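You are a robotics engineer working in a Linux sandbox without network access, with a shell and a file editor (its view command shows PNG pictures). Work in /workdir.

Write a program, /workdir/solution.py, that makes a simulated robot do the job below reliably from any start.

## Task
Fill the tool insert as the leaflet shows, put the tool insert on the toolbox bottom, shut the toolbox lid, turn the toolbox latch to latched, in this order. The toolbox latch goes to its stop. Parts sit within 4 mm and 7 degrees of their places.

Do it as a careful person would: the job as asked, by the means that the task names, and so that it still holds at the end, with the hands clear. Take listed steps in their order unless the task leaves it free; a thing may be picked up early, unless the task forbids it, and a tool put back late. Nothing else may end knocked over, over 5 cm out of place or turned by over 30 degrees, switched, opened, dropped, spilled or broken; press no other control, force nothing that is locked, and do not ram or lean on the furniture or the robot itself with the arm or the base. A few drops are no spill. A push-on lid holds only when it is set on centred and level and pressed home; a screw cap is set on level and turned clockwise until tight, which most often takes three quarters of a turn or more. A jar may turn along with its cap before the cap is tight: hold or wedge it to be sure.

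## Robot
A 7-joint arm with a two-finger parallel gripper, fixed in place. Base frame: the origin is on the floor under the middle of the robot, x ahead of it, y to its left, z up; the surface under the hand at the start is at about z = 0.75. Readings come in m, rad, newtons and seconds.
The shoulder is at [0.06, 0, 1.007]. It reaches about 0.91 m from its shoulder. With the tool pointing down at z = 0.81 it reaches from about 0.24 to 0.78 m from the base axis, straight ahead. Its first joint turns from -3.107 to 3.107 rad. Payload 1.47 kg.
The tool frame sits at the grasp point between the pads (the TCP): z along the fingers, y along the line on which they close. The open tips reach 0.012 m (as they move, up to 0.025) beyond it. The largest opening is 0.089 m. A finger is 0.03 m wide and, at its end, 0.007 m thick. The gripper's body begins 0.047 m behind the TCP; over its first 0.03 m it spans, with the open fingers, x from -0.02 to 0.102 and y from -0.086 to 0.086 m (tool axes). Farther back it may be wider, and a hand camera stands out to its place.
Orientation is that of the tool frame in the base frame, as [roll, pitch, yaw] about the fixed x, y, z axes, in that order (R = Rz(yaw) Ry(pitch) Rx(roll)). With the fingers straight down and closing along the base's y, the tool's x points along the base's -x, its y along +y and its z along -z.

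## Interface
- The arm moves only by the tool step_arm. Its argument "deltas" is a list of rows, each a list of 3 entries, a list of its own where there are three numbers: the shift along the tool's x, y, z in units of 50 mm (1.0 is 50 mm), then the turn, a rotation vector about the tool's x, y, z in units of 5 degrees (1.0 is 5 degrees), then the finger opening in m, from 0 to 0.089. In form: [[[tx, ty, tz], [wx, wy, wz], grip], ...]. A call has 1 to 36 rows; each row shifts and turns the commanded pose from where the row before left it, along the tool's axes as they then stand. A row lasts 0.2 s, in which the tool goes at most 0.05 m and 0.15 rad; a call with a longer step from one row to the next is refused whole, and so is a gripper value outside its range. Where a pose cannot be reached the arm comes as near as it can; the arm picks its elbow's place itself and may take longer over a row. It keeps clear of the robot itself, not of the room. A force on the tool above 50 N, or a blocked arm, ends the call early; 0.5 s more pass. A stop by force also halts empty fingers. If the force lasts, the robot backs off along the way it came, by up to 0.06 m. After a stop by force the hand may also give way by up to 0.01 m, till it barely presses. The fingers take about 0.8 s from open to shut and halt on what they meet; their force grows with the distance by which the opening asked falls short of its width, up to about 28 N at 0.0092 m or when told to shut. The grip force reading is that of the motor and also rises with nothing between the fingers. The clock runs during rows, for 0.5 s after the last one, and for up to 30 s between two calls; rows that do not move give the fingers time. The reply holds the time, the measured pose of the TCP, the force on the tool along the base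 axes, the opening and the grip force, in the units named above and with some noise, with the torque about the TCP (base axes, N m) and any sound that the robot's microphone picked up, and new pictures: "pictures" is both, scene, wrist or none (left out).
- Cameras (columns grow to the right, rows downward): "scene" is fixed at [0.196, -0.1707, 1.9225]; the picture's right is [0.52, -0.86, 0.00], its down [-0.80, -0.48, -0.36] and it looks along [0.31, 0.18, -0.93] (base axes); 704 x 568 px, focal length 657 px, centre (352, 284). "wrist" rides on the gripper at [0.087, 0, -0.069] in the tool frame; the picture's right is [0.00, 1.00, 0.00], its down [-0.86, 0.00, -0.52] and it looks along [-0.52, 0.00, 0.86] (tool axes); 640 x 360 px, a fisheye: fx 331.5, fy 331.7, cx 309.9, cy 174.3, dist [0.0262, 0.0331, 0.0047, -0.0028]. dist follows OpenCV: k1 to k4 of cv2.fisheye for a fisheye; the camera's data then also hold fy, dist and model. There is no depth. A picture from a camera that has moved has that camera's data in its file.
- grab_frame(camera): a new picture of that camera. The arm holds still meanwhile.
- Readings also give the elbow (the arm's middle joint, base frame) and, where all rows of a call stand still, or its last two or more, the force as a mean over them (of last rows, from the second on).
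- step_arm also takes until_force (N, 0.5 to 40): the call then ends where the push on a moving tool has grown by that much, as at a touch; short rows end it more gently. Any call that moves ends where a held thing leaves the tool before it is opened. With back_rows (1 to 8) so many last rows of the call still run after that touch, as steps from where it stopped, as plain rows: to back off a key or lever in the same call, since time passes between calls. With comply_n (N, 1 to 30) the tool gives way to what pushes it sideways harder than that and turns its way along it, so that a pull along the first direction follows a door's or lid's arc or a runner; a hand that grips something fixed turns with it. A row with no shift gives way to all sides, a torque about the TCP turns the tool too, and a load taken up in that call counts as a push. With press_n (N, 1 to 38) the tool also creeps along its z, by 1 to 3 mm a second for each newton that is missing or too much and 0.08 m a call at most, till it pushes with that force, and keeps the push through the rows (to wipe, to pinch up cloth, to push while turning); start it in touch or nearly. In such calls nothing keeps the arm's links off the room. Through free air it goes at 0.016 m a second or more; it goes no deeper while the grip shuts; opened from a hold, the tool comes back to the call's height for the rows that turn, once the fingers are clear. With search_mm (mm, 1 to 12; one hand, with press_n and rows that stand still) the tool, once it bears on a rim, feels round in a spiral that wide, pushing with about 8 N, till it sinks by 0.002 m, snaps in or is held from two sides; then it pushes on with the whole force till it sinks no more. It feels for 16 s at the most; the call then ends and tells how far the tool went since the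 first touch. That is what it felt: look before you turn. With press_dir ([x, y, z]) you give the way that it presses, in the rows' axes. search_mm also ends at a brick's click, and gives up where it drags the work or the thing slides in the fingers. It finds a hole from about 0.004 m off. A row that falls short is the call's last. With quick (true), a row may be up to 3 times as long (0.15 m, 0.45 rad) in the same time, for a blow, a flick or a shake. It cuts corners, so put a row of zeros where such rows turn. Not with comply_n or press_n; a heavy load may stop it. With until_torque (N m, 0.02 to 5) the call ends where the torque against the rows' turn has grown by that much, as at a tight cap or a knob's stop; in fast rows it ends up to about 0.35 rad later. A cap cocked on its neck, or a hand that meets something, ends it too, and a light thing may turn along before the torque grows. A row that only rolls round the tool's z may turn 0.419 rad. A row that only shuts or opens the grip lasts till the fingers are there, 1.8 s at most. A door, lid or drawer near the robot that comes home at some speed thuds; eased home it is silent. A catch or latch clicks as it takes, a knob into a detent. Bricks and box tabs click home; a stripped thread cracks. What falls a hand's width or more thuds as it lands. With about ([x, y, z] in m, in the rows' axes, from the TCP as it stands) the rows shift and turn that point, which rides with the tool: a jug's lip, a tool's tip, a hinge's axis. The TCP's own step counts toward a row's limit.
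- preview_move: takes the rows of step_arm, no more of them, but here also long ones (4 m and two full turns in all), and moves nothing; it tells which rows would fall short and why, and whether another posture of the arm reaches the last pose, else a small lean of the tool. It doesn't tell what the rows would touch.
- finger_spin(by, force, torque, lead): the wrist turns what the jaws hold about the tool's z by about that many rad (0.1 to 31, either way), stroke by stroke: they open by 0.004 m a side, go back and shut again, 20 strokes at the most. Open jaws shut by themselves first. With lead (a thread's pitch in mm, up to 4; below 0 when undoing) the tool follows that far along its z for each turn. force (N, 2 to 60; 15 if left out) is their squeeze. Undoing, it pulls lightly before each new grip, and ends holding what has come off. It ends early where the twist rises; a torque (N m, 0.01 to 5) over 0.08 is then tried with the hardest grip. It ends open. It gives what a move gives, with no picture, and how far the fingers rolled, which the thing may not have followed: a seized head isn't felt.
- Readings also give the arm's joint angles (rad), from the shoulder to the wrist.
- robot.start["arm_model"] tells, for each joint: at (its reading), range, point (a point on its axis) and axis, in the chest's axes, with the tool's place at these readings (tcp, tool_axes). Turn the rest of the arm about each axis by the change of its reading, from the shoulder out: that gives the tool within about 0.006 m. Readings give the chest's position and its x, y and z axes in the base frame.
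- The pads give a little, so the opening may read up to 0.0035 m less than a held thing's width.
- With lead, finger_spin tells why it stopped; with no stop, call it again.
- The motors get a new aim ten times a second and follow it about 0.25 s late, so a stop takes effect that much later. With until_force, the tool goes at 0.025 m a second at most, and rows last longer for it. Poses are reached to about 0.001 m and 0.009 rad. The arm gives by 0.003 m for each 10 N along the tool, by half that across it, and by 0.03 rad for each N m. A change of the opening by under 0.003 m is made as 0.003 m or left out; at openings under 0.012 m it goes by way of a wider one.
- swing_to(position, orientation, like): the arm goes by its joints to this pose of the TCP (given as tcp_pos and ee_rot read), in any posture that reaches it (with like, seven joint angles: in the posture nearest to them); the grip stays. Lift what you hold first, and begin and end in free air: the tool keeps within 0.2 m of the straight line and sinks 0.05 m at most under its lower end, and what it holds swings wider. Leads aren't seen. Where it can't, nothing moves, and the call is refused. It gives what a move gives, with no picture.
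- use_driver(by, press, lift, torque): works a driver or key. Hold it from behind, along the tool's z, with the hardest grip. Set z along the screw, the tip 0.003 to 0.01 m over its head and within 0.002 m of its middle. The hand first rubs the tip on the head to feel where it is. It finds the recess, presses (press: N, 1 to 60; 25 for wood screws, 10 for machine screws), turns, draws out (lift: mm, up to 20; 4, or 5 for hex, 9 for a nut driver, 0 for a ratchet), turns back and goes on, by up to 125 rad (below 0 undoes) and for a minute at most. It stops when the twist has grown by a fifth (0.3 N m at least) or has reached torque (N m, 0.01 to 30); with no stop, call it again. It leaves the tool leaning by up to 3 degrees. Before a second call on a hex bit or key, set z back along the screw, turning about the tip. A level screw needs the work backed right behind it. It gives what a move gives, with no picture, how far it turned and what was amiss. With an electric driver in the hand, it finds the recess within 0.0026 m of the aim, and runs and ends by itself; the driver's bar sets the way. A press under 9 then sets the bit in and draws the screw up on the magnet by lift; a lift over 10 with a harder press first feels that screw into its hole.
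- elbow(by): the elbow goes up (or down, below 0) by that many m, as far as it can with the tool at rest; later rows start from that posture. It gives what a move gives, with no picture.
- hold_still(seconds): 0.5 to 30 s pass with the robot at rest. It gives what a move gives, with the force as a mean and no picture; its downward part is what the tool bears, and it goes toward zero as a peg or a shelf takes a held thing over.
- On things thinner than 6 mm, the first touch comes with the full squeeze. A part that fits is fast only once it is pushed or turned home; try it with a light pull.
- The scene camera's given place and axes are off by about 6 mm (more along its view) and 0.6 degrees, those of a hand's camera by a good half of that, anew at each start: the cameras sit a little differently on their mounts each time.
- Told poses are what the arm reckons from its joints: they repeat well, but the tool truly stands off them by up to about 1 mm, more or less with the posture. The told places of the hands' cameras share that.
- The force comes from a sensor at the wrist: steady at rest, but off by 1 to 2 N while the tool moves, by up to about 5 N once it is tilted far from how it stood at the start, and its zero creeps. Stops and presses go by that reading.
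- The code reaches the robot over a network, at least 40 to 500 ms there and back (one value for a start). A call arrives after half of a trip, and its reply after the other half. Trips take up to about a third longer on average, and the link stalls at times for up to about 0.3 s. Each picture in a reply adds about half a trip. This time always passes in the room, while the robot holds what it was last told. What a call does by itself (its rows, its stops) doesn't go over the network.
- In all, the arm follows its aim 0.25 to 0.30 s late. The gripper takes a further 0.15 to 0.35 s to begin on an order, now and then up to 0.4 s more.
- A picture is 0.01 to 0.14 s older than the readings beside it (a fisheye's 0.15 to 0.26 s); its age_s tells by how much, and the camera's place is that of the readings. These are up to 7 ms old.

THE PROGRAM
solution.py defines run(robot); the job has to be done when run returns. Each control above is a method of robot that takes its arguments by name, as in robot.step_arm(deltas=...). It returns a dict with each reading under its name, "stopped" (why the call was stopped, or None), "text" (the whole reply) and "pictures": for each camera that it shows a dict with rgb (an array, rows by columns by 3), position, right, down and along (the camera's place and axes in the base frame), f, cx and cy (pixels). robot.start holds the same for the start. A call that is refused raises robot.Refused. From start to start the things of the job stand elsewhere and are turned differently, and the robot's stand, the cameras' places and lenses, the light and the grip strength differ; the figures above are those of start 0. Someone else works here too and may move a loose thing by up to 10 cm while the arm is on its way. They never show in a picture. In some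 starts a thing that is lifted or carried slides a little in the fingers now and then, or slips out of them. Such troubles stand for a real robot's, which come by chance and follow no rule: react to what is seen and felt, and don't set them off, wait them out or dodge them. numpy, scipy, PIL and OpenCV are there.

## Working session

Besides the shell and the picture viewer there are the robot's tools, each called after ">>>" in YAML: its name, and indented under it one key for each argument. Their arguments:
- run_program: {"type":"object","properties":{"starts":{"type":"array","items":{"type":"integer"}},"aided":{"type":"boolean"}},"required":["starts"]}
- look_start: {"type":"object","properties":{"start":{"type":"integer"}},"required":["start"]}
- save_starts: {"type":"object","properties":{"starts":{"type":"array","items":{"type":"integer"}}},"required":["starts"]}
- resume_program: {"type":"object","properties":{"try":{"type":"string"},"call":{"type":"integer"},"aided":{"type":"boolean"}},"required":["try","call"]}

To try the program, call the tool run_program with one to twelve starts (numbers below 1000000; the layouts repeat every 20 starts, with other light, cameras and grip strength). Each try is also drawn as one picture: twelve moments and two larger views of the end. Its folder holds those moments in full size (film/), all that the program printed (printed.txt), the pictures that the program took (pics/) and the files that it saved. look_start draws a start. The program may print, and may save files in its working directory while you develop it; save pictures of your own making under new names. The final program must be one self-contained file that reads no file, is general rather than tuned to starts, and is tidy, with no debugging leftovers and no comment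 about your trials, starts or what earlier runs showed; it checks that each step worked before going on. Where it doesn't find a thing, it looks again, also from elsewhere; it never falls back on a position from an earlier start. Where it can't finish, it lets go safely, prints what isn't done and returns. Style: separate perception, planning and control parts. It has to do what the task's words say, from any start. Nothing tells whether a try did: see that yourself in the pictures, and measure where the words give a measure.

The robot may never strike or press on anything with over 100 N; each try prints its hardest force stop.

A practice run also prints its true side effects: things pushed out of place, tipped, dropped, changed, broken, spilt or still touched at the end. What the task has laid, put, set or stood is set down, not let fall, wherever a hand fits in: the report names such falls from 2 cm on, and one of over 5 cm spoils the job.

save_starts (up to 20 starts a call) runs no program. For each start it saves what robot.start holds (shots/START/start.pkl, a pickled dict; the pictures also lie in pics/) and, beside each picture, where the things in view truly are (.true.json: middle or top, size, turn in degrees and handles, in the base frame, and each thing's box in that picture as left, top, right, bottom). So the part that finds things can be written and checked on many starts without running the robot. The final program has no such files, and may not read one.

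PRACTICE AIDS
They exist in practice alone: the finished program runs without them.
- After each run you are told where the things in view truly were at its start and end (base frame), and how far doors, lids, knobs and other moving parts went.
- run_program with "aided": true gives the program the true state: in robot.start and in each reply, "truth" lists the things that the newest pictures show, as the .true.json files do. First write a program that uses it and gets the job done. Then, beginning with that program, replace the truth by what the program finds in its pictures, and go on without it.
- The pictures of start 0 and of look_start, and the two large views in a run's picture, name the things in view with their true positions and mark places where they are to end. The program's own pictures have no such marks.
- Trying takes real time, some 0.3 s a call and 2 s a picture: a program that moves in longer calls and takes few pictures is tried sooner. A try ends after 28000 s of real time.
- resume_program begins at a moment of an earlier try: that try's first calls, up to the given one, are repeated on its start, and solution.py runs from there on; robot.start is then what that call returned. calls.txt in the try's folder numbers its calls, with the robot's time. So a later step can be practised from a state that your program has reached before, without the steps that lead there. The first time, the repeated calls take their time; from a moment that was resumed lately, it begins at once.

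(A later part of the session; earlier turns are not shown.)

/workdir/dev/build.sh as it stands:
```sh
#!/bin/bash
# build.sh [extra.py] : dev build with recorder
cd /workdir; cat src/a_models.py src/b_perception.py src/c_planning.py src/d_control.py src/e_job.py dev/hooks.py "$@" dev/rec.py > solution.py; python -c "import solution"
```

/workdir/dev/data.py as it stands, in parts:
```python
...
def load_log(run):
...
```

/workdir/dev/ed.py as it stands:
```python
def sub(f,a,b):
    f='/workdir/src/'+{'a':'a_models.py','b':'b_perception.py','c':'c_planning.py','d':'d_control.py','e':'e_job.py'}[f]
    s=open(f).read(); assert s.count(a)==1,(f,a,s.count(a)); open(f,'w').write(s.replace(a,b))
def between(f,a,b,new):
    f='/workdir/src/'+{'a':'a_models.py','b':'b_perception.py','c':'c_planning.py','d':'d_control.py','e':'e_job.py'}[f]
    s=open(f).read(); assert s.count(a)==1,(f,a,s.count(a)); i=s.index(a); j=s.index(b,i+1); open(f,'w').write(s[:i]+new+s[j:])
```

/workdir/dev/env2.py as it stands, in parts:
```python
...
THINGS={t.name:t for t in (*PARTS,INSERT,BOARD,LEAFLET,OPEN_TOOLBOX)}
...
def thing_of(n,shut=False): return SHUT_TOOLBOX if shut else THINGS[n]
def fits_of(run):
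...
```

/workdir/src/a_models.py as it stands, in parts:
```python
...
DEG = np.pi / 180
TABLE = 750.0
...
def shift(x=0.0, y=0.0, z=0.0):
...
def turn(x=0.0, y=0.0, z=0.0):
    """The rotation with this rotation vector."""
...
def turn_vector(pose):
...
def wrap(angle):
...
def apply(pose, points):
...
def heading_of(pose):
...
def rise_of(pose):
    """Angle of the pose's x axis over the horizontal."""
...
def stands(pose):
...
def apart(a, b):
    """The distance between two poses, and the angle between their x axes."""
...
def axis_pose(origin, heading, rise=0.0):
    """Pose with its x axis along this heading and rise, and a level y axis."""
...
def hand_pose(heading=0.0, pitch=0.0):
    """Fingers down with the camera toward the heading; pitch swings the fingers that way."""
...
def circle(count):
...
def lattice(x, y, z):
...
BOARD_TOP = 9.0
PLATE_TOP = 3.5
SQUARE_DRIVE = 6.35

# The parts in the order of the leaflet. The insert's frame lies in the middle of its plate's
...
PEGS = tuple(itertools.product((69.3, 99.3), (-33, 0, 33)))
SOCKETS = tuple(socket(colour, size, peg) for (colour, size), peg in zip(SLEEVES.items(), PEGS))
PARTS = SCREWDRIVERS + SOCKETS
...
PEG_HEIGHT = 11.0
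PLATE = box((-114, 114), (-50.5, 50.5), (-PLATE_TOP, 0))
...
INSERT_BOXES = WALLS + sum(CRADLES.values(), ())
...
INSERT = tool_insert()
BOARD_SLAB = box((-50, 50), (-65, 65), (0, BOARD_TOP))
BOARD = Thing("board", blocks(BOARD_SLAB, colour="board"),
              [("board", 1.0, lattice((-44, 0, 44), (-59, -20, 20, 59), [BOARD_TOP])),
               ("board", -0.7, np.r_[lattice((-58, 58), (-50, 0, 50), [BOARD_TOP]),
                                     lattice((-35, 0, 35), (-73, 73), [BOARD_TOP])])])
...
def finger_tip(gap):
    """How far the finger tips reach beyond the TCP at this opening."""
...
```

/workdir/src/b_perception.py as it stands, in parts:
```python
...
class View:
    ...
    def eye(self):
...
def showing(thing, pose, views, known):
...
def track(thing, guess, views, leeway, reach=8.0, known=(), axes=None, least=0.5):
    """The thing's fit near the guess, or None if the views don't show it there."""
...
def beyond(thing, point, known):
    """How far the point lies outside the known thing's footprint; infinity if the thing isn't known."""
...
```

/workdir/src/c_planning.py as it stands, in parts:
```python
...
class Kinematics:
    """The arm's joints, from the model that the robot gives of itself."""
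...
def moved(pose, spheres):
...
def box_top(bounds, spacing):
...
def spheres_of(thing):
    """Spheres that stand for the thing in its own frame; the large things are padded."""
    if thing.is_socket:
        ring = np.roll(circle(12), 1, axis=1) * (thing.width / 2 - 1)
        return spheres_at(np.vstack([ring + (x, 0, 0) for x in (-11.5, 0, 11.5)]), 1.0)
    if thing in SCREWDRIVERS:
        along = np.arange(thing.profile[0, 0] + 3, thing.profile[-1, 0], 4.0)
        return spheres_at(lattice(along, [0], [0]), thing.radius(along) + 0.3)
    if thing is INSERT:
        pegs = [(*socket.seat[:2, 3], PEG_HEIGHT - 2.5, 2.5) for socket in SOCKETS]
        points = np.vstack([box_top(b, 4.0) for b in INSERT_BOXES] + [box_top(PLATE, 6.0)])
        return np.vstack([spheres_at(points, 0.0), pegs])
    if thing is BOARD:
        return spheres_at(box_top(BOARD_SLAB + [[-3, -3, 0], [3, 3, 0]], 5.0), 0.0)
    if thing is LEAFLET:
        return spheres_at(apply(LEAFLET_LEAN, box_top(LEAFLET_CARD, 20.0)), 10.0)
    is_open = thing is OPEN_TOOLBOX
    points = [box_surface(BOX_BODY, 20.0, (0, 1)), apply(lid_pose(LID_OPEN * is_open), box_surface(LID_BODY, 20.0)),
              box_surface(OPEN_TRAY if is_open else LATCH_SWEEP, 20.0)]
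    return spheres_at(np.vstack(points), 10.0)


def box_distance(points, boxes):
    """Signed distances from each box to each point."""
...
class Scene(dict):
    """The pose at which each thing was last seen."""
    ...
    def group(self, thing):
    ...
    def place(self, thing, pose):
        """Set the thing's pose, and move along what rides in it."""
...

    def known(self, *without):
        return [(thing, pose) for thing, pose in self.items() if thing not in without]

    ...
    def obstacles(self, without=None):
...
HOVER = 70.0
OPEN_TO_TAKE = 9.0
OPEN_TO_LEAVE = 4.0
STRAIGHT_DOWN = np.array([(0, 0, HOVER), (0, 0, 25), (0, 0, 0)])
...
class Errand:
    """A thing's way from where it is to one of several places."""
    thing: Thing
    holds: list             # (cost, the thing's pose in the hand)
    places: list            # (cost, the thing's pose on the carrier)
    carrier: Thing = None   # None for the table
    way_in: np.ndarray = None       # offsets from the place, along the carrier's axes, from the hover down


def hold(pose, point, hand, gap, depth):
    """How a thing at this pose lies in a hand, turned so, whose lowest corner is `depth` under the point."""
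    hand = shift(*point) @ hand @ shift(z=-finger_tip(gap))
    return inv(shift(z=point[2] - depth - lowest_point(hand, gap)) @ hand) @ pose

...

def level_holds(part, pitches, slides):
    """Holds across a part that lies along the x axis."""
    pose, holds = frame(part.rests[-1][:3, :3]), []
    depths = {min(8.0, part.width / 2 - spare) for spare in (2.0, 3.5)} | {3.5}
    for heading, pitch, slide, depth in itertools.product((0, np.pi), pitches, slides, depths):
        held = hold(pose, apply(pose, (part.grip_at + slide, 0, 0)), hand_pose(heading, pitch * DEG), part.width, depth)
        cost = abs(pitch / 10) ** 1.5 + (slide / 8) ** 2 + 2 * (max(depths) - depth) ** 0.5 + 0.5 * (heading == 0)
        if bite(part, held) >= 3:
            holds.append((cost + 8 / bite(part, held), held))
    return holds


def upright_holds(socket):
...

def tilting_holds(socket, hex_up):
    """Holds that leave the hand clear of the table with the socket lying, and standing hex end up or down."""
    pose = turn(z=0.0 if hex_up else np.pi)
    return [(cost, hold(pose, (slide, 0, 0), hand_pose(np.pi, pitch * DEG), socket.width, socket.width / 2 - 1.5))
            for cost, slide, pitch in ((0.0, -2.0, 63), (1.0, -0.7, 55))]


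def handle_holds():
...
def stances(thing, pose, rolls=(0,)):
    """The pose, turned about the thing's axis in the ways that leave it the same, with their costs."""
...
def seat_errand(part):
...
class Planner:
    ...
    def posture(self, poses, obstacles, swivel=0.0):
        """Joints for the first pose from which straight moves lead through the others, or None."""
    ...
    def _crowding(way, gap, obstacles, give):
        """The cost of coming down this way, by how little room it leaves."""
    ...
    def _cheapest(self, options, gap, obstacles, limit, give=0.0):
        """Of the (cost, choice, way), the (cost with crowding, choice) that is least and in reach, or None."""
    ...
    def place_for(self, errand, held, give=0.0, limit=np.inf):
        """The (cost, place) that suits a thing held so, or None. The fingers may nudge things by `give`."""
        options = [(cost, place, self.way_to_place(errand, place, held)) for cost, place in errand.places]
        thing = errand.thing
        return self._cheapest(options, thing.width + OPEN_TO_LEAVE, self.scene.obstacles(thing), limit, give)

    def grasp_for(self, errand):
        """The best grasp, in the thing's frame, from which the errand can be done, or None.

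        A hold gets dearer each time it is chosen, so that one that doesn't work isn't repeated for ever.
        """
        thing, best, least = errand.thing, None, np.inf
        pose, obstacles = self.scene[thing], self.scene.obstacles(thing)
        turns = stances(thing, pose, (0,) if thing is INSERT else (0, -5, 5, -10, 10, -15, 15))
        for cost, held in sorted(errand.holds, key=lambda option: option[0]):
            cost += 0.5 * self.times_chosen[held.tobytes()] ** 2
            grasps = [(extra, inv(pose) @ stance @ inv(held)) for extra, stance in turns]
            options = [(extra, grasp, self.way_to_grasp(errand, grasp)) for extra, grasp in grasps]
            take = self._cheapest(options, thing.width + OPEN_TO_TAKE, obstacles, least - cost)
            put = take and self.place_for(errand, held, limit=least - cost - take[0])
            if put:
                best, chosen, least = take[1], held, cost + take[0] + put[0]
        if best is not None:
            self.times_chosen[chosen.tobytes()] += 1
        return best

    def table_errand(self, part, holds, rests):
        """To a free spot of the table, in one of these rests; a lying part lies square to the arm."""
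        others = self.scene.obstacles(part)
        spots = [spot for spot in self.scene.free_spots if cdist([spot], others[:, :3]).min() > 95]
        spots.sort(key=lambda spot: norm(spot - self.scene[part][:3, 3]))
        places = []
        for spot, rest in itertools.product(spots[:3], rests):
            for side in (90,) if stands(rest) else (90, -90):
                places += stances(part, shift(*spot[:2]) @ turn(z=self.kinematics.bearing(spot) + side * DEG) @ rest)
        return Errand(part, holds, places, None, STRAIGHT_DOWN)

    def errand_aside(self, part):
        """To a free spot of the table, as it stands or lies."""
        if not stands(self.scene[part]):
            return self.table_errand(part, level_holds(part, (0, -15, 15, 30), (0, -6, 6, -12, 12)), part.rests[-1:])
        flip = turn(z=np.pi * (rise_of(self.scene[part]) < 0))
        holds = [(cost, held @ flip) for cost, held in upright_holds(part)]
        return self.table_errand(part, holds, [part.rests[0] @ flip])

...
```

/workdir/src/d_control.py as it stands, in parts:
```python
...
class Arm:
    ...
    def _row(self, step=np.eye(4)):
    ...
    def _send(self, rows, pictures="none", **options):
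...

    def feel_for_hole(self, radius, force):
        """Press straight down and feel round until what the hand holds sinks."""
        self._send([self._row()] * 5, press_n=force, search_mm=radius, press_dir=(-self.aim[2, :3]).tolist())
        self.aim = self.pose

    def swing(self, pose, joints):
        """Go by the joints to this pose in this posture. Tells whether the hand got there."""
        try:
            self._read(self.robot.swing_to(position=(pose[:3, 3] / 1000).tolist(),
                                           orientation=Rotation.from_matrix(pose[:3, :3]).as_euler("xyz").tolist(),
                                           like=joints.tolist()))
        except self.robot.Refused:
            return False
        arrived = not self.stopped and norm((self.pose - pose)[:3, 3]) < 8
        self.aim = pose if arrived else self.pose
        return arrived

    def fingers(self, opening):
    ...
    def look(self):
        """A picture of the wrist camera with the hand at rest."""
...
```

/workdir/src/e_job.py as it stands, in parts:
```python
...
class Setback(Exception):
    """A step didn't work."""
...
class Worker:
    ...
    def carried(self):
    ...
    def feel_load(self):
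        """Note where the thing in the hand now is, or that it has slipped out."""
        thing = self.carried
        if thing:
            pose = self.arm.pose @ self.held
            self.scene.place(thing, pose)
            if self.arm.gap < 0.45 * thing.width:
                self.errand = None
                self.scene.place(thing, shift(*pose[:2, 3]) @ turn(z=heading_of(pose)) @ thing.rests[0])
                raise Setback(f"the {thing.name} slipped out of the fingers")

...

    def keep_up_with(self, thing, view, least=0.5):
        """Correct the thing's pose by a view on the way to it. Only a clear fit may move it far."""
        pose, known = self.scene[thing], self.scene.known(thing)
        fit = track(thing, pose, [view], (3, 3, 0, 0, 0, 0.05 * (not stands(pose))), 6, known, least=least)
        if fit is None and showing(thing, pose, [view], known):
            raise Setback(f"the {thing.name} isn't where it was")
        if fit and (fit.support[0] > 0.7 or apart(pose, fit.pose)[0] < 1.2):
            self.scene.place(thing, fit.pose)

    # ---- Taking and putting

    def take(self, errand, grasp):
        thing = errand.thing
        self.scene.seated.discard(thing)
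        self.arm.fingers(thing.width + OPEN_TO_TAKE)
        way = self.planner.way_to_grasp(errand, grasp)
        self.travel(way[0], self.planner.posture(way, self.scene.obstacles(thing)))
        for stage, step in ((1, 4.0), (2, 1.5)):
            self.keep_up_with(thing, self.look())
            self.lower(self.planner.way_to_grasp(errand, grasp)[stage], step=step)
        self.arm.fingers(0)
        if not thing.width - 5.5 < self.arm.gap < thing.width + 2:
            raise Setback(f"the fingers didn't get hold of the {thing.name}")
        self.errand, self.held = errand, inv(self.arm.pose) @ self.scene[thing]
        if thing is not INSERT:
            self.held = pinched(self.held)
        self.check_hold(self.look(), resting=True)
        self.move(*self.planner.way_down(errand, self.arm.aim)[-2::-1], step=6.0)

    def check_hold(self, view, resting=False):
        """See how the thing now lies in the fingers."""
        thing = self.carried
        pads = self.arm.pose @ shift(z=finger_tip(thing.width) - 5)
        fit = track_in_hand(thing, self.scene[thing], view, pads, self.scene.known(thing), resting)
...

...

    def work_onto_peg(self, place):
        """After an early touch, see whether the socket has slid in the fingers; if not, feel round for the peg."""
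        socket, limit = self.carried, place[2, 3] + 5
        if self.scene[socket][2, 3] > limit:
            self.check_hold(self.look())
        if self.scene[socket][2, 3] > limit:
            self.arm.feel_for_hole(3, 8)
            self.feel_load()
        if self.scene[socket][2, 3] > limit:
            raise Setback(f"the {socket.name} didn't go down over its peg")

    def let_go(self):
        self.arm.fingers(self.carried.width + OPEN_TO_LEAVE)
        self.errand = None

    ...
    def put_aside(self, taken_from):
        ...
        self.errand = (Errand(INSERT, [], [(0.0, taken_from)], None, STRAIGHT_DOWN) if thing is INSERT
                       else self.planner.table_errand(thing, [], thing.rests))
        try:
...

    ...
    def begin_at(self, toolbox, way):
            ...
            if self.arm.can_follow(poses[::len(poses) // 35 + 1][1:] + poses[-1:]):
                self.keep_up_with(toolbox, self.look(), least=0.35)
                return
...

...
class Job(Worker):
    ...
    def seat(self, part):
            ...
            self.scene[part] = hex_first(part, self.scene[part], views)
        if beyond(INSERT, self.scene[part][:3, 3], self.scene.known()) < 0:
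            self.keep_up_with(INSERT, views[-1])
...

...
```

```bash
cd /workdir; cat > /tmp/t5.py <<'E'
exec(open('/workdir/dev/env2.py').read())
L=load_log('024_start88')
for e in L[324:]:
    T={t['name']:t for t in e['r'].get('truth',[]) or []}
    if e['call']=='step_arm' and e['i']>333 and len(e['kw']['deltas'])!=4:
        g=lambda n:(np.round(1000*np.array(T[n]['centre'])).tolist(),T[n].get('angle',T[n].get('yaw'))) if n in T else None
        f=[x for x in e.get('fits',[]) if x['pose'] is not None]
        print(e['i'],e['tag'][:5],len(e['kw']['deltas']),np.round(1000*np.array(e['r']['tcp_pos'])).tolist(),e['r']['wrist_force'],'g%.0f'%(1000*e['r']['finger_gap']),g('toolbox'),g('toolbox latch'),e['r'].get('heard',''),e['r']['stopped'] and 'STOP' or '',*[(np.round(x['support'],2),apply(x['pose'],(9,0,0))[:2].round(0)) for x in f[:1]])
E
python /tmp/t5.py | cut -c1-200; grep -E 'tab|SETB' runs/024_start88/p.txt
```

```text
334 lead  3 [375.0, 262.0, 950.0] [0.1, -0.1, 0.5] g48 None ([489.0, 310.0, 810.0], None)   (array([0.96, 0.96]), array([562., 336.]))
336 find  3 [442.0, 288.0, 1012.0] [-1.0, -0.2, 0.5] g48 None ([489.0, 310.0, 810.0], None)  
338 find  3 [378.0, 262.0, 950.0] [-0.6, -0.2, 0.4] g48 None ([489.0, 310.0, 810.0], None)   (array([0.96, 0.96]), array([562., 336.]))
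343 lead  3 [438.0, 287.0, 820.0] [-0.3, 0.0, 0.6] g48 ([558.0, 338.0, 797.0], -68.0) ([489.0, 310.0, 810.0], None)   (array([0.7]), array([566., 334.]))
344 lead  15 [477.0, 298.0, 808.0] [-0.6, 0.0, 0.5] g48 ([558.0, 338.0, 797.0], -68.0) ([489.0, 310.0, 810.0], None)  
346 lead  20 [469.0, 294.0, 835.0] [-0.1, -0.6, -3.1] g35 ([562.0, 335.0, 798.0], -67.0) ([480.0, 300.0, 820.0], None)  
348 lead  5 [463.0, 291.0, 875.0] [-0.4, -0.4, 0.5] g48 None ([480.0, 301.0, 820.0], None)  
353 lead  3 [419.0, 274.0, 793.0] [0.1, 0.2, 0.2] g0 ([562.0, 335.0, 797.0], -68.0) ([480.0, 301.0, 820.0], None)   (array([0.72]), array([573., 330.]))
354 lead  9 [467.0, 286.0, 793.0] [-0.2, -0.2, 0.6] g0 ([562.0, 335.0, 797.0], -68.0) ([480.0, 301.0, 820.0], None)  
355 lead  19 [461.0, 284.0, 826.0] [-0.2, 0.2, 0.1] g0 ([562.0, 335.0, 797.0], -68.0) ([479.0, 301.0, 835.0], None)  
356 lead  5 [427.0, 269.0, 816.0] [0.2, 0.3, 0.4] g0 ([562.0, 335.0, 797.0], -68.0) ([479.0, 301.0, 835.0], None)  
362 lead  3 [441.0, 275.0, 865.0] [-0.1, -0.3, 0.4] g48 ([562.0, 335.0, 797.0], -68.0) ([479.0, 301.0, 835.0], None)   (array([0.67]), array([569., 333.]))
363 lead  14 [470.0, 287.0, 840.0] [-0.3, -0.5, 0.1] g48 ([563.0, 335.0, 797.0], -67.0) ([479.0, 300.0, 832.0], None)  
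365 lead  27 [493.0, 297.0, 864.0] [-1.3, -0.6, -2.6] g35 ([571.0, 331.0, 798.0], -67.0) ([496.0, 299.0, 846.0], None)  
367 lead  5 [495.0, 298.0, 905.0] [-0.4, -0.3, 0.1] g48 None ([495.0, 299.0, 843.0], None)  
370 find  3 [454.0, 280.0, 1012.0] [-0.5, 0.0, 0.0] g48 None ([495.0, 299.0, 843.0], None)  
372 find  3 [389.0, 254.0, 950.0] [-0.5, 0.2, -0.1] g48 None ([495.0, 299.0, 843.0], None)   (array([0.96, 0.97]), array([576., 330.]))
374 find  3 [457.0, 281.0, 1012.0] [-0.3, 0.0, 0.1] g48 None ([495.0, 299.0, 843.0], None)  
376 find  3 [392.0, 254.0, 949.0] [0.0, -0.3, 0.1] g48 None ([495.0, 299.0, 843.0], None)   (array([0.98, 0.96]), array([576., 330.]))
381 lead  3 [453.0, 279.0, 821.0] [0.1, -0.1, 0.5] g48 ([572.0, 332.0, 797.0], -67.0) ([495.0, 299.0, 843.0], None)   (array([0.68]), array([580., 328.]))
382 lead  14 [489.0, 294.0, 806.0] [0.2, -0.4, -0.1] g48 ([572.0, 332.0, 797.0], -67.0) ([495.0, 299.0, 843.0], None)  
385 lead  5 [454.0, 279.0, 820.0] [-0.3, 0.2, -0.1] g48 ([572.0, 332.0, 797.0], -67.0) ([495.0, 299.0, 843.0], None)  
389 lead  3 [430.0, 270.0, 793.0] [0.0, 0.1, 0.3] g0 ([572.0, 332.0, 797.0], -67.0) ([495.0, 299.0, 843.0], None)   (array([0.71]), array([579., 335.]))
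390 lead  8 [473.0, 290.0, 793.0] [-0.1, -0.4, 0.2] g0 ([572.0, 332.0, 797.0], -67.0) ([495.0, 299.0, 843.0], None)  
391 lead  19 [467.0, 288.0, 826.0] [-0.5, -0.1, 0.2] g0 ([572.0, 332.0, 797.0], -67.0) ([495.0, 299.0, 843.0], None)  
392 lead  5 [433.0, 274.0, 816.0] [-0.3, -0.3, 0.2] g0 ([572.0, 332.0, 797.0], -67.0) ([495.0, 299.0, 843.0], None)  
398 lead  3 [447.0, 279.0, 865.0] [-0.4, -0.1, 0.2] g48 ([572.0, 332.0, 797.0], -67.0) ([495.0, 299.0, 843.0], None)   (array([0.7]), array([578., 329.]))
399 lead  13 [475.0, 286.0, 840.0] [-0.6, 0.6, -0.1] g48 ([572.0, 332.0, 797.0], -67.0) ([495.0, 299.0, 843.0], None)  
401 lead  27 [498.0, 296.0, 865.0] [-1.9, 0.0, -2.2] g35 ([582.0, 333.0, 799.0], -67.0) ([511.0, 303.0, 848.0], None) click 
403 lead  5 [500.0, 297.0, 906.0] [-1.0, 0.1, 0.1] g48 None ([511.0, 303.0, 846.0], None)  
406 find  3 [459.0, 280.0, 1012.0] [-0.5, 0.2, 0.4] g48 None ([511.0, 303.0, 846.0], None)  
408 find  3 [394.0, 253.0, 950.0] [-0.4, 0.4, 0.4] g48 None ([511.0, 303.0, 846.0], None)   (array([0.99, 0.97]), array([588., 332.]))
!! SETBACK the hand was stopped on its way @212
  tab [np.float64(0.0), np.float64(0.0)]
```

```bash
cd /workdir; cat > dev/bx.py <<'E'
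exec(open('/workdir/dev/env2.py').read())
# errors of the shut toolbox's fits, by the true latch pivot (lid centre / latch hidden), in the box frame
import collections
R=collections.defaultdict(list)
for run in sys.argv[1:]:
    run=os.path.basename(run.rstrip('/')); o=[]
    for f in fits_of(run):
        if not f['shut'] or f['pose'] is None: continue
        T={t['name']:t for t in f['e']['r'].get('truth',[])}
        if 'toolbox lid' in T: c=1000*np.array(T['toolbox lid']['centre']); ref=(12.2,0)
        elif 'toolbox' in T: c=1000*np.array(T['toolbox']['centre']); ref=(9,0)
        else: continue
        z=1000*f['e']['r']['tcp_pos'][2]; k='find' if f['who']=='locate' else 'push' if z<805 else 'lift' if z<840 else 'twist'
        d=np.array(ref)-apply(inv(f['pose']),c)[:2]; R[k].append(d)
        if k!='find' or not o or o[-1][0]!='f': o.append('%s %+.0f %+.0f'%(k[0],*d))
    if abs(np.array(R['push'][-1:]+R['find'][-1:])).max()>3.5: print(run[4:],' | '.join(o))
for k in R: print(k,len(R[k]),np.mean(R[k],0).round(1),np.std(R[k],0).round(1),np.abs(R[k]).max(0).round(1))
E
python dev/bx.py runs/023_* runs/024_start{82,84,87,88,91,92,95,98,99,102,115} | cut -c1-200; grep -E 'calibra' runs/024_start88/p.txt | cut -c1-100;  python - <<'E'
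exec(open('/workdir/dev/env2.py').read())
for r in ('024_start88','024_start87','024_start91','024_start92'):
    L=load_log(r); m=[e['state']['mount'] for e in L if 'state' in e][-1]; print(r,m[:3,3].round(1),(turn_vector(m)/DEG).round(2))
E
```

```text
start63 f +4 +1 | l +3 -0 | p +3 -2 | t +3 +2 | f +4 +1 | l +4 -1 | p +4 -1 | t +4 -1 | f +4 +1
start87 f +2 -0 | l +3 -0 | p +4 -0 | t +3 -1 | f +2 -0
start88 f +3 -3 | l +6 -7 | p +8 -9 | t +6 -5 | f +3 -3 | l +6 -7 | p +7 +0 | t +5 -5 | f +3 -4
start102 f +2 -1 | l +2 -1 | p +4 -4 | t +2 -1 | f +2 -1
find 85 [ 1.7 -0.1] [1.1 1.3] [4.2 3.7]
lift 25 [ 2.  -0.6] [1.3 2.1] [5.7 6.8]
push 25 [ 2.4 -1.2] [2.  2.2] [8.1 8.9]
twist 25 [ 1.7 -0.5] [1.4 1.5] [5.5 4.7]
  fit calibra tool inser ok [96] c0.89 s0.0 [ 0.4  0.2  1.8  0.  -0.   0.3]
  fit calibra tool inser ok [90] c0.97 s0.0 [-1.1 -0.9  3.8 -0.   0.   0.2]
  fit calibra tool inser ok [92] c0.91 s0.0 [-0.6 -0.2 -4.5 -0.  -0.   0.4]
  fit calibra tool inser ok [88] c0.86 s0.0 [ 0.9 -0.3  3.1 -0.  -0.   0.4]
  fit calibra tool inser ok [96] c0.78 s0.0 [-0.8 -0.7  3.3  0.  -0.   0.3]
024_start88 [ 2.8 -1.4 -5.3] [-0.1  -0.4  -0.41]
024_start87 [-4.2  2.  -5.3] [-0.3   0.26  0.26]
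024_start91 [-2.7 -1.1  1.5] [-0.1  -0.44  0.02]
024_start92 [2.8 2.8 3.2] [-0.16  0.03  0.24]
```

```bash
cd /workdir; cp -r src src_old8; cat > /tmp/e5.py <<'E'
exec(open('/workdir/dev/ed.py').read())
# approach views
between('e','    def keep_up_with(self, thing, view','    # ---- Taking and putting','''    def keep_up_with(self, thing, view, least=0.5, clear=0.7):
        """Correct the thing's pose by a view on the way to it. Only a fit with clear support may move it far."""
        pose, known = self.scene[thing], self.scene.known(thing)
        fit = track(thing, pose, [view], (3, 3, 0, 0, 0, 0.05 * (not stands(pose))), 6, known, least=least)
        if fit is None and showing(thing, pose, [view], known):
            raise Setback(f"the {thing.name} isn't where it was")
        if fit and (fit.support[0] > clear or apart(pose, fit.pose)[0] < 1.2):
            self.scene.place(thing, fit.pose)

''')
sub('e','self.look(), least=0.35)','self.look(), least=0.35, clear=0.78)')
# peg
between('e','    def work_onto_peg(self, place):','    def let_go(self):','''    def work_onto_peg(self, place):
        """After an early touch, see whether the socket has slid in the fingers; if not, feel round for the peg."""
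        socket, limit = self.carried, place[2, 3] + 5
        if self.scene[socket][2, 3] > limit:
            self.check_hold(self.look())
        if self.scene[socket][2, 3] > limit:
            sunk = self.arm.feel_for_hole(3, 8)
            self.feel_load()
            if self.scene[socket][2, 3] > limit and sunk < PEG_HEIGHT - 4:
                raise Setback(f"the {socket.name} didn't go down over its peg")

''')
between('d','    def feel_for_hole(self, radius, force):','    def swing(self','''    def feel_for_hole(self, radius, force):
        """Press straight down and feel round until what the hand holds sinks. Returns how far it sank."""
        height = self.pose[2, 3]
        self._send([self._row()] * 5, press_n=force, search_mm=radius, press_dir=(-self.aim[2, :3]).tolist())
        self.aim = self.pose
        return height - self.pose[2, 3]

''')
# errand width
sub('c','''    way_in: np.ndarray = None       # offsets from the place, along the carrier's axes, from the hover down
''','''    way_in: np.ndarray = None       # offsets from the place, along the carrier's axes, from the hover down
    by_the_ends: bool = False       # whether the fingers close along the thing instead of across it

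    @property
    def width(self):
        return SOCKET_LENGTH if self.by_the_ends else self.thing.width
''')
sub('a','SQUARE_DRIVE = 6.35\n','SOCKET_LENGTH = 25.0\nSQUARE_DRIVE = 6.35\n')
sub('e','if self.arm.gap < 0.45 * thing.width:','if self.arm.gap < 0.45 * self.errand.width:')
sub('e','self.arm.fingers(thing.width + OPEN_TO_TAKE)','self.arm.fingers(errand.width + OPEN_TO_TAKE)')
sub('e','if not thing.width - 5.5 < self.arm.gap < thing.width + 2:','if not errand.width - 5.5 < self.arm.gap < errand.width + 2:')
sub('e','''        if thing is not INSERT:
            self.held = pinched''','''        if thing is not INSERT and not errand.by_the_ends:
            self.held = pinched''')
sub('e','finger_tip(thing.width) - 5)','finger_tip(self.errand.width) - 5)')
sub('e','self.arm.fingers(self.carried.width + OPEN_TO_LEAVE)','self.arm.fingers(self.errand.width + OPEN_TO_LEAVE)')
sub('e','self.planner.table_errand(thing, [], thing.rests))','self.planner.table_errand(thing, [], thing.rests, self.errand.by_the_ends))')
sub('c','''        thing = errand.thing
        return self._cheapest(options, thing.width + OPEN_TO_LEAVE, self.scene.obstacles(thing), limit, give)''','''        return self._cheapest(options, errand.width + OPEN_TO_LEAVE, self.scene.obstacles(errand.thing), limit, give)''')
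sub('c','take = self._cheapest(options, thing.width + OPEN_TO_TAKE','take = self._cheapest(options, errand.width + OPEN_TO_TAKE')
sub('c','def table_errand(self, part, holds, rests):','def table_errand(self, part, holds, rests, by_the_ends=False):')
sub('c','return Errand(part, holds, places, None, STRAIGHT_DOWN)','return Errand(part, holds, places, None, STRAIGHT_DOWN, by_the_ends)')
sub('c','def level_holds(part, pitches, slides):','def level_holds(part, pitches, slides, shallow=(3.5,)):')
sub('c','for spare in (2.0, 3.5)} | {3.5}','for spare in (2.0, 3.5)} | set(shallow)')
sub('c','def tilting_holds(socket, hex_up):','''def end_holds(socket):
    """Holds on the two ends of a socket that lies along the x axis."""
    radius = socket.width / 2
    return [(2 * slide ** 2 + 2 * (radius - 2 - depth) ** 0.5,
             hold(np.eye(4), (0, slide * (18 - radius), 0), hand_pose(heading), SOCKET_LENGTH, depth))
            for heading, slide, depth in itertools.product((np.pi / 2, -np.pi / 2), (0, -0.5, 0.5, -1, 1),
                                                           (radius - 2, 2.0))]


def tilting_holds(socket, hex_up):''')
sub('c','BOARD_SLAB + [[-3, -3, 0], [3, 3, 0]]','BOARD_SLAB + [[-1.5, -1.5, 0], [1.5, 1.5, 0]]')
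s=open('/workdir/src/c_planning.py').read(); i=s.index('    def errand_aside(self, part):')
open('/workdir/src/c_planning.py','w').write(s[:i]+'''    def errands_aside(self, thing):
        """The ways to bring a thing, as it stands or lies, to where there is more room."""
        pose = self.scene[thing]
        if thing is INSERT:
            others = self.scene.obstacles(INSERT)
            places = [shift(*45 * way) @ pose for way in circle(8)]
            rooms = [cdist(apply(place, box_top(PLATE, 10.0)), others[:, :3]).min() for place in places]
            yield Errand(INSERT, handle_holds(), [(100 / room, place) for room, place in zip(rooms, places) if room > 20],
                         None, STRAIGHT_DOWN)
        elif stands(pose):
            flip = turn(z=np.pi * (rise_of(pose) < 0))
            holds = [(cost, held @ flip) for cost, held in upright_holds(thing)]
            yield self.table_errand(thing, holds, [thing.rests[0] @ flip])
        else:
            holds = level_holds(thing, (0, -15, 15, -30, 30), (0, -6, 6, -12, 12, -18, 18), shallow=(3.5, 2.0))
            yield self.table_errand(thing, holds, thing.rests[-1:])
            if thing.is_socket:
                yield self.table_errand(thing, end_holds(thing), thing.rests[-1:], by_the_ends=True)

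    def blockers(self, part):
        """The loose things that keep the fingers off the part, first those of the grasp that needs fewest moved."""
        scene = self.scene
        loose = [other for other in PARTS if other in scene and other is not part]
        if not scene.on_insert(part):
            loose = [other for other in loose if other not in scene.seated] + [INSERT]
        spheres = {thing: scene.spheres(scene.group(thing)) for thing in loose}
        fixed = scene.spheres(set(scene).difference([part], *map(scene.group, loose)))
        options = []
        for errand in self.errands_aside(part):
            gap = errand.width + OPEN_TO_TAKE
            for (_, held), (_, stance) in itertools.product(errand.holds, stances(part, scene[part])[::2]):
                way = [shift(z=height) @ stance @ inv(held) for height in (HOVER, 25, 12, 0)]
                if self._crowding(way, gap, fixed, 0.0) < np.inf and self.posture(way, fixed) is not None:
                    options.append([thing for thing in loose if self._crowding(way, gap, spheres[thing], 0.0) == np.inf])
        return dict.fromkeys(thing for option in sorted(options, key=len) for thing in option)

    def errands_for(self, part):
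        """What may be done next to bring the part to its seat, in order of preference.

        A socket has to be stood hex end up first. Failing that, room is made: on the insert, then round the part.
        """
        pose = self.scene[part]
        if not part.is_socket or rise_of(pose) > np.pi / 4:
            yield seat_errand(part)
        elif stands(pose):
            yield self.table_errand(part, tilting_holds(part, hex_up=False), part.rests[1:])
        else:
            yield self.table_errand(part, tilting_holds(part, hex_up=True), part.rests[:1])
        strays = [other for other in PARTS if other not in (part, *self.scene.seated) and self.scene.on_insert(other)]
        for thing in [part, *strays] if self.scene.on_insert(part) else [*strays, part]:
            yield from self.errands_aside(thing)
        for thing in self.blockers(part):
            yield from self.errands_aside(thing)


''')
sub('c','''    def known(self, *without):''','''    def on_insert(self, part):
        return part in self and beyond(INSERT, self[part][:3, 3], self.known()) < 0

    def known(self, *without):''')
sub('e','if beyond(INSERT, self.scene[part][:3, 3], self.scene.known()) < 0:','if self.scene.on_insert(part):')
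E
python /tmp/e5.py; dev/build.sh; cat dev/env.py | head -20; cat > dev/mc.py <<'E'
exec(open('/workdir/dev/env2.py').read())
import collections,time,copy
# random falls of one socket: can the planner get at it?
seed=int(sys.argv[1]); rng=np.random.default_rng(seed); C=collections.Counter(); t0=time.time()
S=[]
for run in ('024_start99','024_start95','024_start92','023_start81','023_start85','024_start98'):
    L=load_log(run); S+=[(L[0]['r'],e['state']) for e in L if e.get('state',{}).get('step')=='seat' and len(e['state']['seated'])>=4]
n=0
while n<int(sys.argv[2]):
    start,st=S[rng.integers(len(S))]; sc=Scene()
    for nm,s,p in st['known']: sc[thing_of(nm,s)]=p
    sc.seated={THINGS[x] for x in st['seated']}; sc.free_spots=st['spots']
    part=[p for p in SOCKETS if p not in sc.seated][0]; r=part.width/2
    if BOARD not in sc: continue
    where=rng.choice(['insert','edge','between'])
    if where=='insert': xy=apply(sc[INSERT],(rng.uniform(20,114),rng.uniform(-50,50),0))[:2]; h=rng.uniform(0,6.28)
    elif where=='edge':
        a=rng.integers(4)*np.pi/2; half=(50,65)[int(round(a/(np.pi/2)))%2]
        xy=apply(sc[BOARD]@turn(z=a),(half+r+rng.uniform(0,3),rng.uniform(-45,45),0))[:2]; h=heading_of(sc[BOARD])+a+np.pi/2+rng.normal(0,.05)
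    else:
        u=rng.uniform(); xy=(u*sc[BOARD][:2,3]+(1-u)*apply(sc[INSERT],(84,0,0))[:2])+rng.normal(0,25,2); h=rng.uniform(0,6.28)
    K=sc.known(part); P=np.r_[xy,0]
    g=PLATE_TOP if beyond(INSERT,P,K)<0 else BOARD_TOP if beyond(BOARD,P,K)<0 else 0
    pose=axis_pose((*xy,TABLE+g+r),h); pts=apply(pose,lattice(np.linspace(-12.5+r*.5,12.5-r*.5,5),[0],[0]))
    ok=True
    for th,p in K:
        q=apply(inv(p),pts)
        if th is INSERT: d=min(box_distance(q,[*INSERT_BOXES,PLATE]).min(), cdist(q[:,:2],PEGS).min()-2.5)
        elif th is BOARD: d=box_distance(q,[BOARD_SLAB]).min()
        else: sp=sc.spheres([th]); d=(cdist(pts,sp[:,:3])-sp[:,3]).min()
        ok&=d>r-0.6
    if not ok: continue
    n+=1; sc[part]=pose; pl=Planner(Kinematics(start),sc); steps=[]
    for k in range(6):
        for er in pl.errands_for(part):
            gr=pl.grasp_for(er)
            if gr is not None: break
        else: steps.append('STUCK'); break
        if er.thing is part: steps.append('ends' if er.by_the_ends else 'tilt' if len(er.holds)==2 else 'level'); break
        steps.append('insert' if er.thing is INSERT else 'nb'); sc.seated.discard(er.thing)
        sc.place(er.thing,pl.place_for(er,inv(gr))[1])
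    key=({0:'table',PLATE_TOP:'insert',BOARD_TOP:'board'}[g]+('-edge' if where=='edge' else ''),' '.join(steps)); C[key]+=1
    if steps[-1] in('STUCK','nb','insert'): print(key,part.name,apply(inv(sc[INSERT]),pose[:3,3]).round(0),round(wrap(h-heading_of(sc[INSERT]))/DEG),flush=True)
for k in sorted(C): print(k,C[k])
print(time.time()-t0)
E
export OMP_NUM_THREADS=1 OPENBLAS_NUM_THREADS=1; (timeout 560 python dev/mc.py 1 45 > /tmp/mc1.txt 2>&1 &) ; timeout 560 python dev/mc.py 2 45 > /tmp/mc2.txt 2>&1; sleep 5; cat /tmp/mc1.txt /tmp/mc2.txt
```

```text
import sys,time
sys.path.insert(0,'/workdir/dev')
from data import *
exec(''.join(open('/workdir/src/'+f).read() for f in ('a_models.py','b_perception.py','c_planning.py')))
exec(open('/workdir/dev/truthlib.py').read())
np.set_printoptions(precision=2,suppress=True,linewidth=170)
RUNS=['012_start2','012_start17']+['013_start%d'%i for i in (24,39,21,23,27,28,31,38)]
def hand_of(e): return frame(Rotation.from_euler('xyz',e['r']['ee_rot']).as_matrix(),1000*np.array(e['r']['tcp_pos']))
def view(e,cam): 
    v=View(pic(e),cam,hand_of(e),1000*e['r']['finger_gap']); v.e=e; return v
def setup(run,verbose=False,cal=True):
    L=load_log(run); E=[e for e in L if 'file' in e]; cam=Camera(); cam.balance([pic(e) for e in E if e['tag']=='survey'][:3])
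    T=true_poses([e for e in E if e['tag']=='cal'][0]['truth'])
    if not cal: return E,cam,T
    V=[view(e,cam) for e in E if e['tag']=='cal']
    f=fit_outline(INSERT,T[INSERT],V,(20,20,0.5,0,0,0.3),14,mount_leeway=(4,4,4,.01,.01,.01))
    if verbose: print(run,cam.gains,np.array(f.support),f.samples,apply(inv(T[INSERT]),f.pose[:3,3]),round(wrap(heading_of(f.pose)-heading_of(T[INSERT]))/DEG,2),'mount',cam.mount[:3,3],turn_vector(cam.mount)/DEG)
    T[INSERT]=f.pose
    return E,cam,T
def views(E,cam,t): return [view(e,cam) for e in E if e['tag']==t]
('insert', 'STUCK') white socket [77. 47.  8.] 127
('table-edge', 'STUCK') yellow socket [185.  87.   3.] 32
Traceback (most recent call last):
  File "/workdir/dev/mc.py", line 13, in <module>
    part=[p for p in SOCKETS if p not in sc.seated][0]; r=part.width/2
         ~~~~~~~~~~~~~~~~~~~~~~~~~~~~~~~~~~~~~~~~~~^^^
IndexError: list index out of range
Traceback (most recent call last):
  File "/workdir/dev/mc.py", line 13, in <module>
    part=[p for p in SOCKETS if p not in sc.seated][0]; r=part.width/2
         ~~~~~~~~~~~~~~~~~~~~~~~~~~~~~~~~~~~~~~~~~~^^^
IndexError: list index out of range
```

```bash
cd /workdir && ls && ls dev src runs | head -120 && wc -l src/* && cat dev/mc.py
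```

```text
__pycache__
dev
pics
runs
shots
solution.py
src
src_old
src_old2
src_old3
src_old4
src_old5
src_old6
src_old7
src_old8
start0
v
dev:
S.pkl
b2.py
b3.py
build.sh
bundle.py
bundle2.py
bx.py
c1.py
cal1.py
cal10.npy
cal2.py
cal3.py
cal4.py
cal5.py
cal9.npy
cam.py
data.py
e1.py
e2.py
e3.py
e4.py
e5.py
ed.py
env.py
env2.py
final.sh
g1.py
h1.py
hooks.py
k1.py
k2.py
kin_test.py
ku.py
l1.py
l2.py
l3.py
l4.py
l5.py
l6.py
la1.py
lay.py
lib0.py
lib1.py
lt.py
mc.py
mont.py
moves.py
o1.txt
ov.py
p1.py
p2.py
pl.sh
rec.py
refine.py
resume.py
seats.py
seats2.py
see.py
slides.py
st1.py
sv.py
t1.py
t2.py
t3.py
t4.py
t5.py
t6.py
t7.py
t8.py
t9.py
tplan.py
tplan2.py
tplan3.py
tr.py
truthlib.py
u1.py
u10.py
u11.py
u12.py
u13.py
u2.py
u3.py
u4.py
u5.py
u6.py
u7.py
u8.py
u9.py
v9.py
y1.py

runs:
002_start10
003_start10
004_start9
005_start9
006_start9
007_start9
008_start9
009_start9
010_start9
011_start9
012_start17
012_start2
013_start21
013_start23
013_start24
013_start27
013_start28
013_start31
013_start38
013_start39
014_start0
014_start6
015_start0
015_start6
016_start42
016_start43
016_start44
  368 src/a_models.py
  519 src/b_perception.py
  576 src/c_planning.py
   87 src/d_control.py
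  499 src/e_job.py
 2049 total
exec(open('/workdir/dev/env2.py').read())
import collections,time,copy
# random falls of one socket: can the planner get at it?
seed=int(sys.argv[1]); rng=np.random.default_rng(seed); C=collections.Counter(); t0=time.time()
S=[]
for run in ('024_start99','024_start95','024_start92','023_start81','023_start85','024_start98'):
    L=load_log(run); S+=[(L[0]['r'],e['state']) for e in L if e.get('state',{}).get('step')=='seat' and len(e['state']['seated'])>=4]
n=0
while n<int(sys.argv[2]):
    start,st=S[rng.integers(len(S))]; sc=Scene()
    for nm,s,p in st['known']: sc[thing_of(nm,s)]=p
    sc.seated={THINGS[x] for x in st['seated']}; sc.free_spots=st['spots']
    part=[p for p in SOCKETS if p not in sc.seated][0]; r=part.width/2
    if BOARD not in sc: continue
    where=rng.choice(['insert','edge','between'])
    if where=='insert': xy=apply(sc[INSERT],(rng.uniform(20,114),rng.uniform(-50,50),0))[:2]; h=rng.uniform(0,6.28)
    elif where=='edge':
        a=rng.integers(4)*np.pi/2; half=(50,65)[int(round(a/(np.pi/2)))%2]
        xy=apply(sc[BOARD]@turn(z=a),(half+r+rng.uniform(0,3),rng.uniform(-45,45),0))[:2]; h=heading_of(sc[BOARD])+a+np.pi/2+rng.normal(0,.05)
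    else:
        u=rng.uniform(); xy=(u*sc[BOARD][:2,3]+(1-u)*apply(sc[INSERT],(84,0,0))[:2])+rng.normal(0,25,2); h=rng.uniform(0,6.28)
    K=sc.known(part); P=np.r_[xy,0]
    g=PLATE_TOP if beyond(INSERT,P,K)<0 else BOARD_TOP if beyond(BOARD,P,K)<0 else 0
    pose=axis_pose((*xy,TABLE+g+r),h); pts=apply(pose,lattice(np.linspace(-12.5+r*.5,12.5-r*.5,5),[0],[0]))
    ok=True
    for th,p in K:
        q=apply(inv(p),pts)
        if th is INSERT: d=min(box_distance(q,[*INSERT_BOXES,PLATE]).min(), cdist(q[:,:2],PEGS).min()-2.5)
        elif th is BOARD: d=box_distance(q,[BOARD_SLAB]).min()
        else: sp=sc.spheres([th]); d=(cdist(pts,sp[:,:3])-sp[:,3]).min()
        ok&=d>r-0.6
    if not ok: continue
    n+=1; sc[part]=pose; pl=Planner(Kinematics(start),sc); steps=[]
    for k in range(6):
        for er in pl.errands_for(part):
            gr=pl.grasp_for(er)
            if gr is not None: break
        else: steps.append('STUCK'); break
        if er.thing is part: steps.append('ends' if er.by_the_ends else 'tilt' if len(er.holds)==2 else 'level'); break
        steps.append('insert' if er.thing is INSERT else 'nb'); sc.seated.discard(er.thing)
        sc.place(er.thing,pl.place_for(er,inv(gr))[1])
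    key=({0:'table',PLATE_TOP:'insert',BOARD_TOP:'board'}[g]+('-edge' if where=='edge' else ''),' '.join(steps)); C[key]+=1
    if steps[-1] in('STUCK','nb','insert'): print(key,part.name,apply(inv(sc[INSERT]),pose[:3,3]).round(0),round(wrap(h-heading_of(sc[INSERT]))/DEG),flush=True)
for k in sorted(C): print(k,C[k])
print(time.time()-t0)
```

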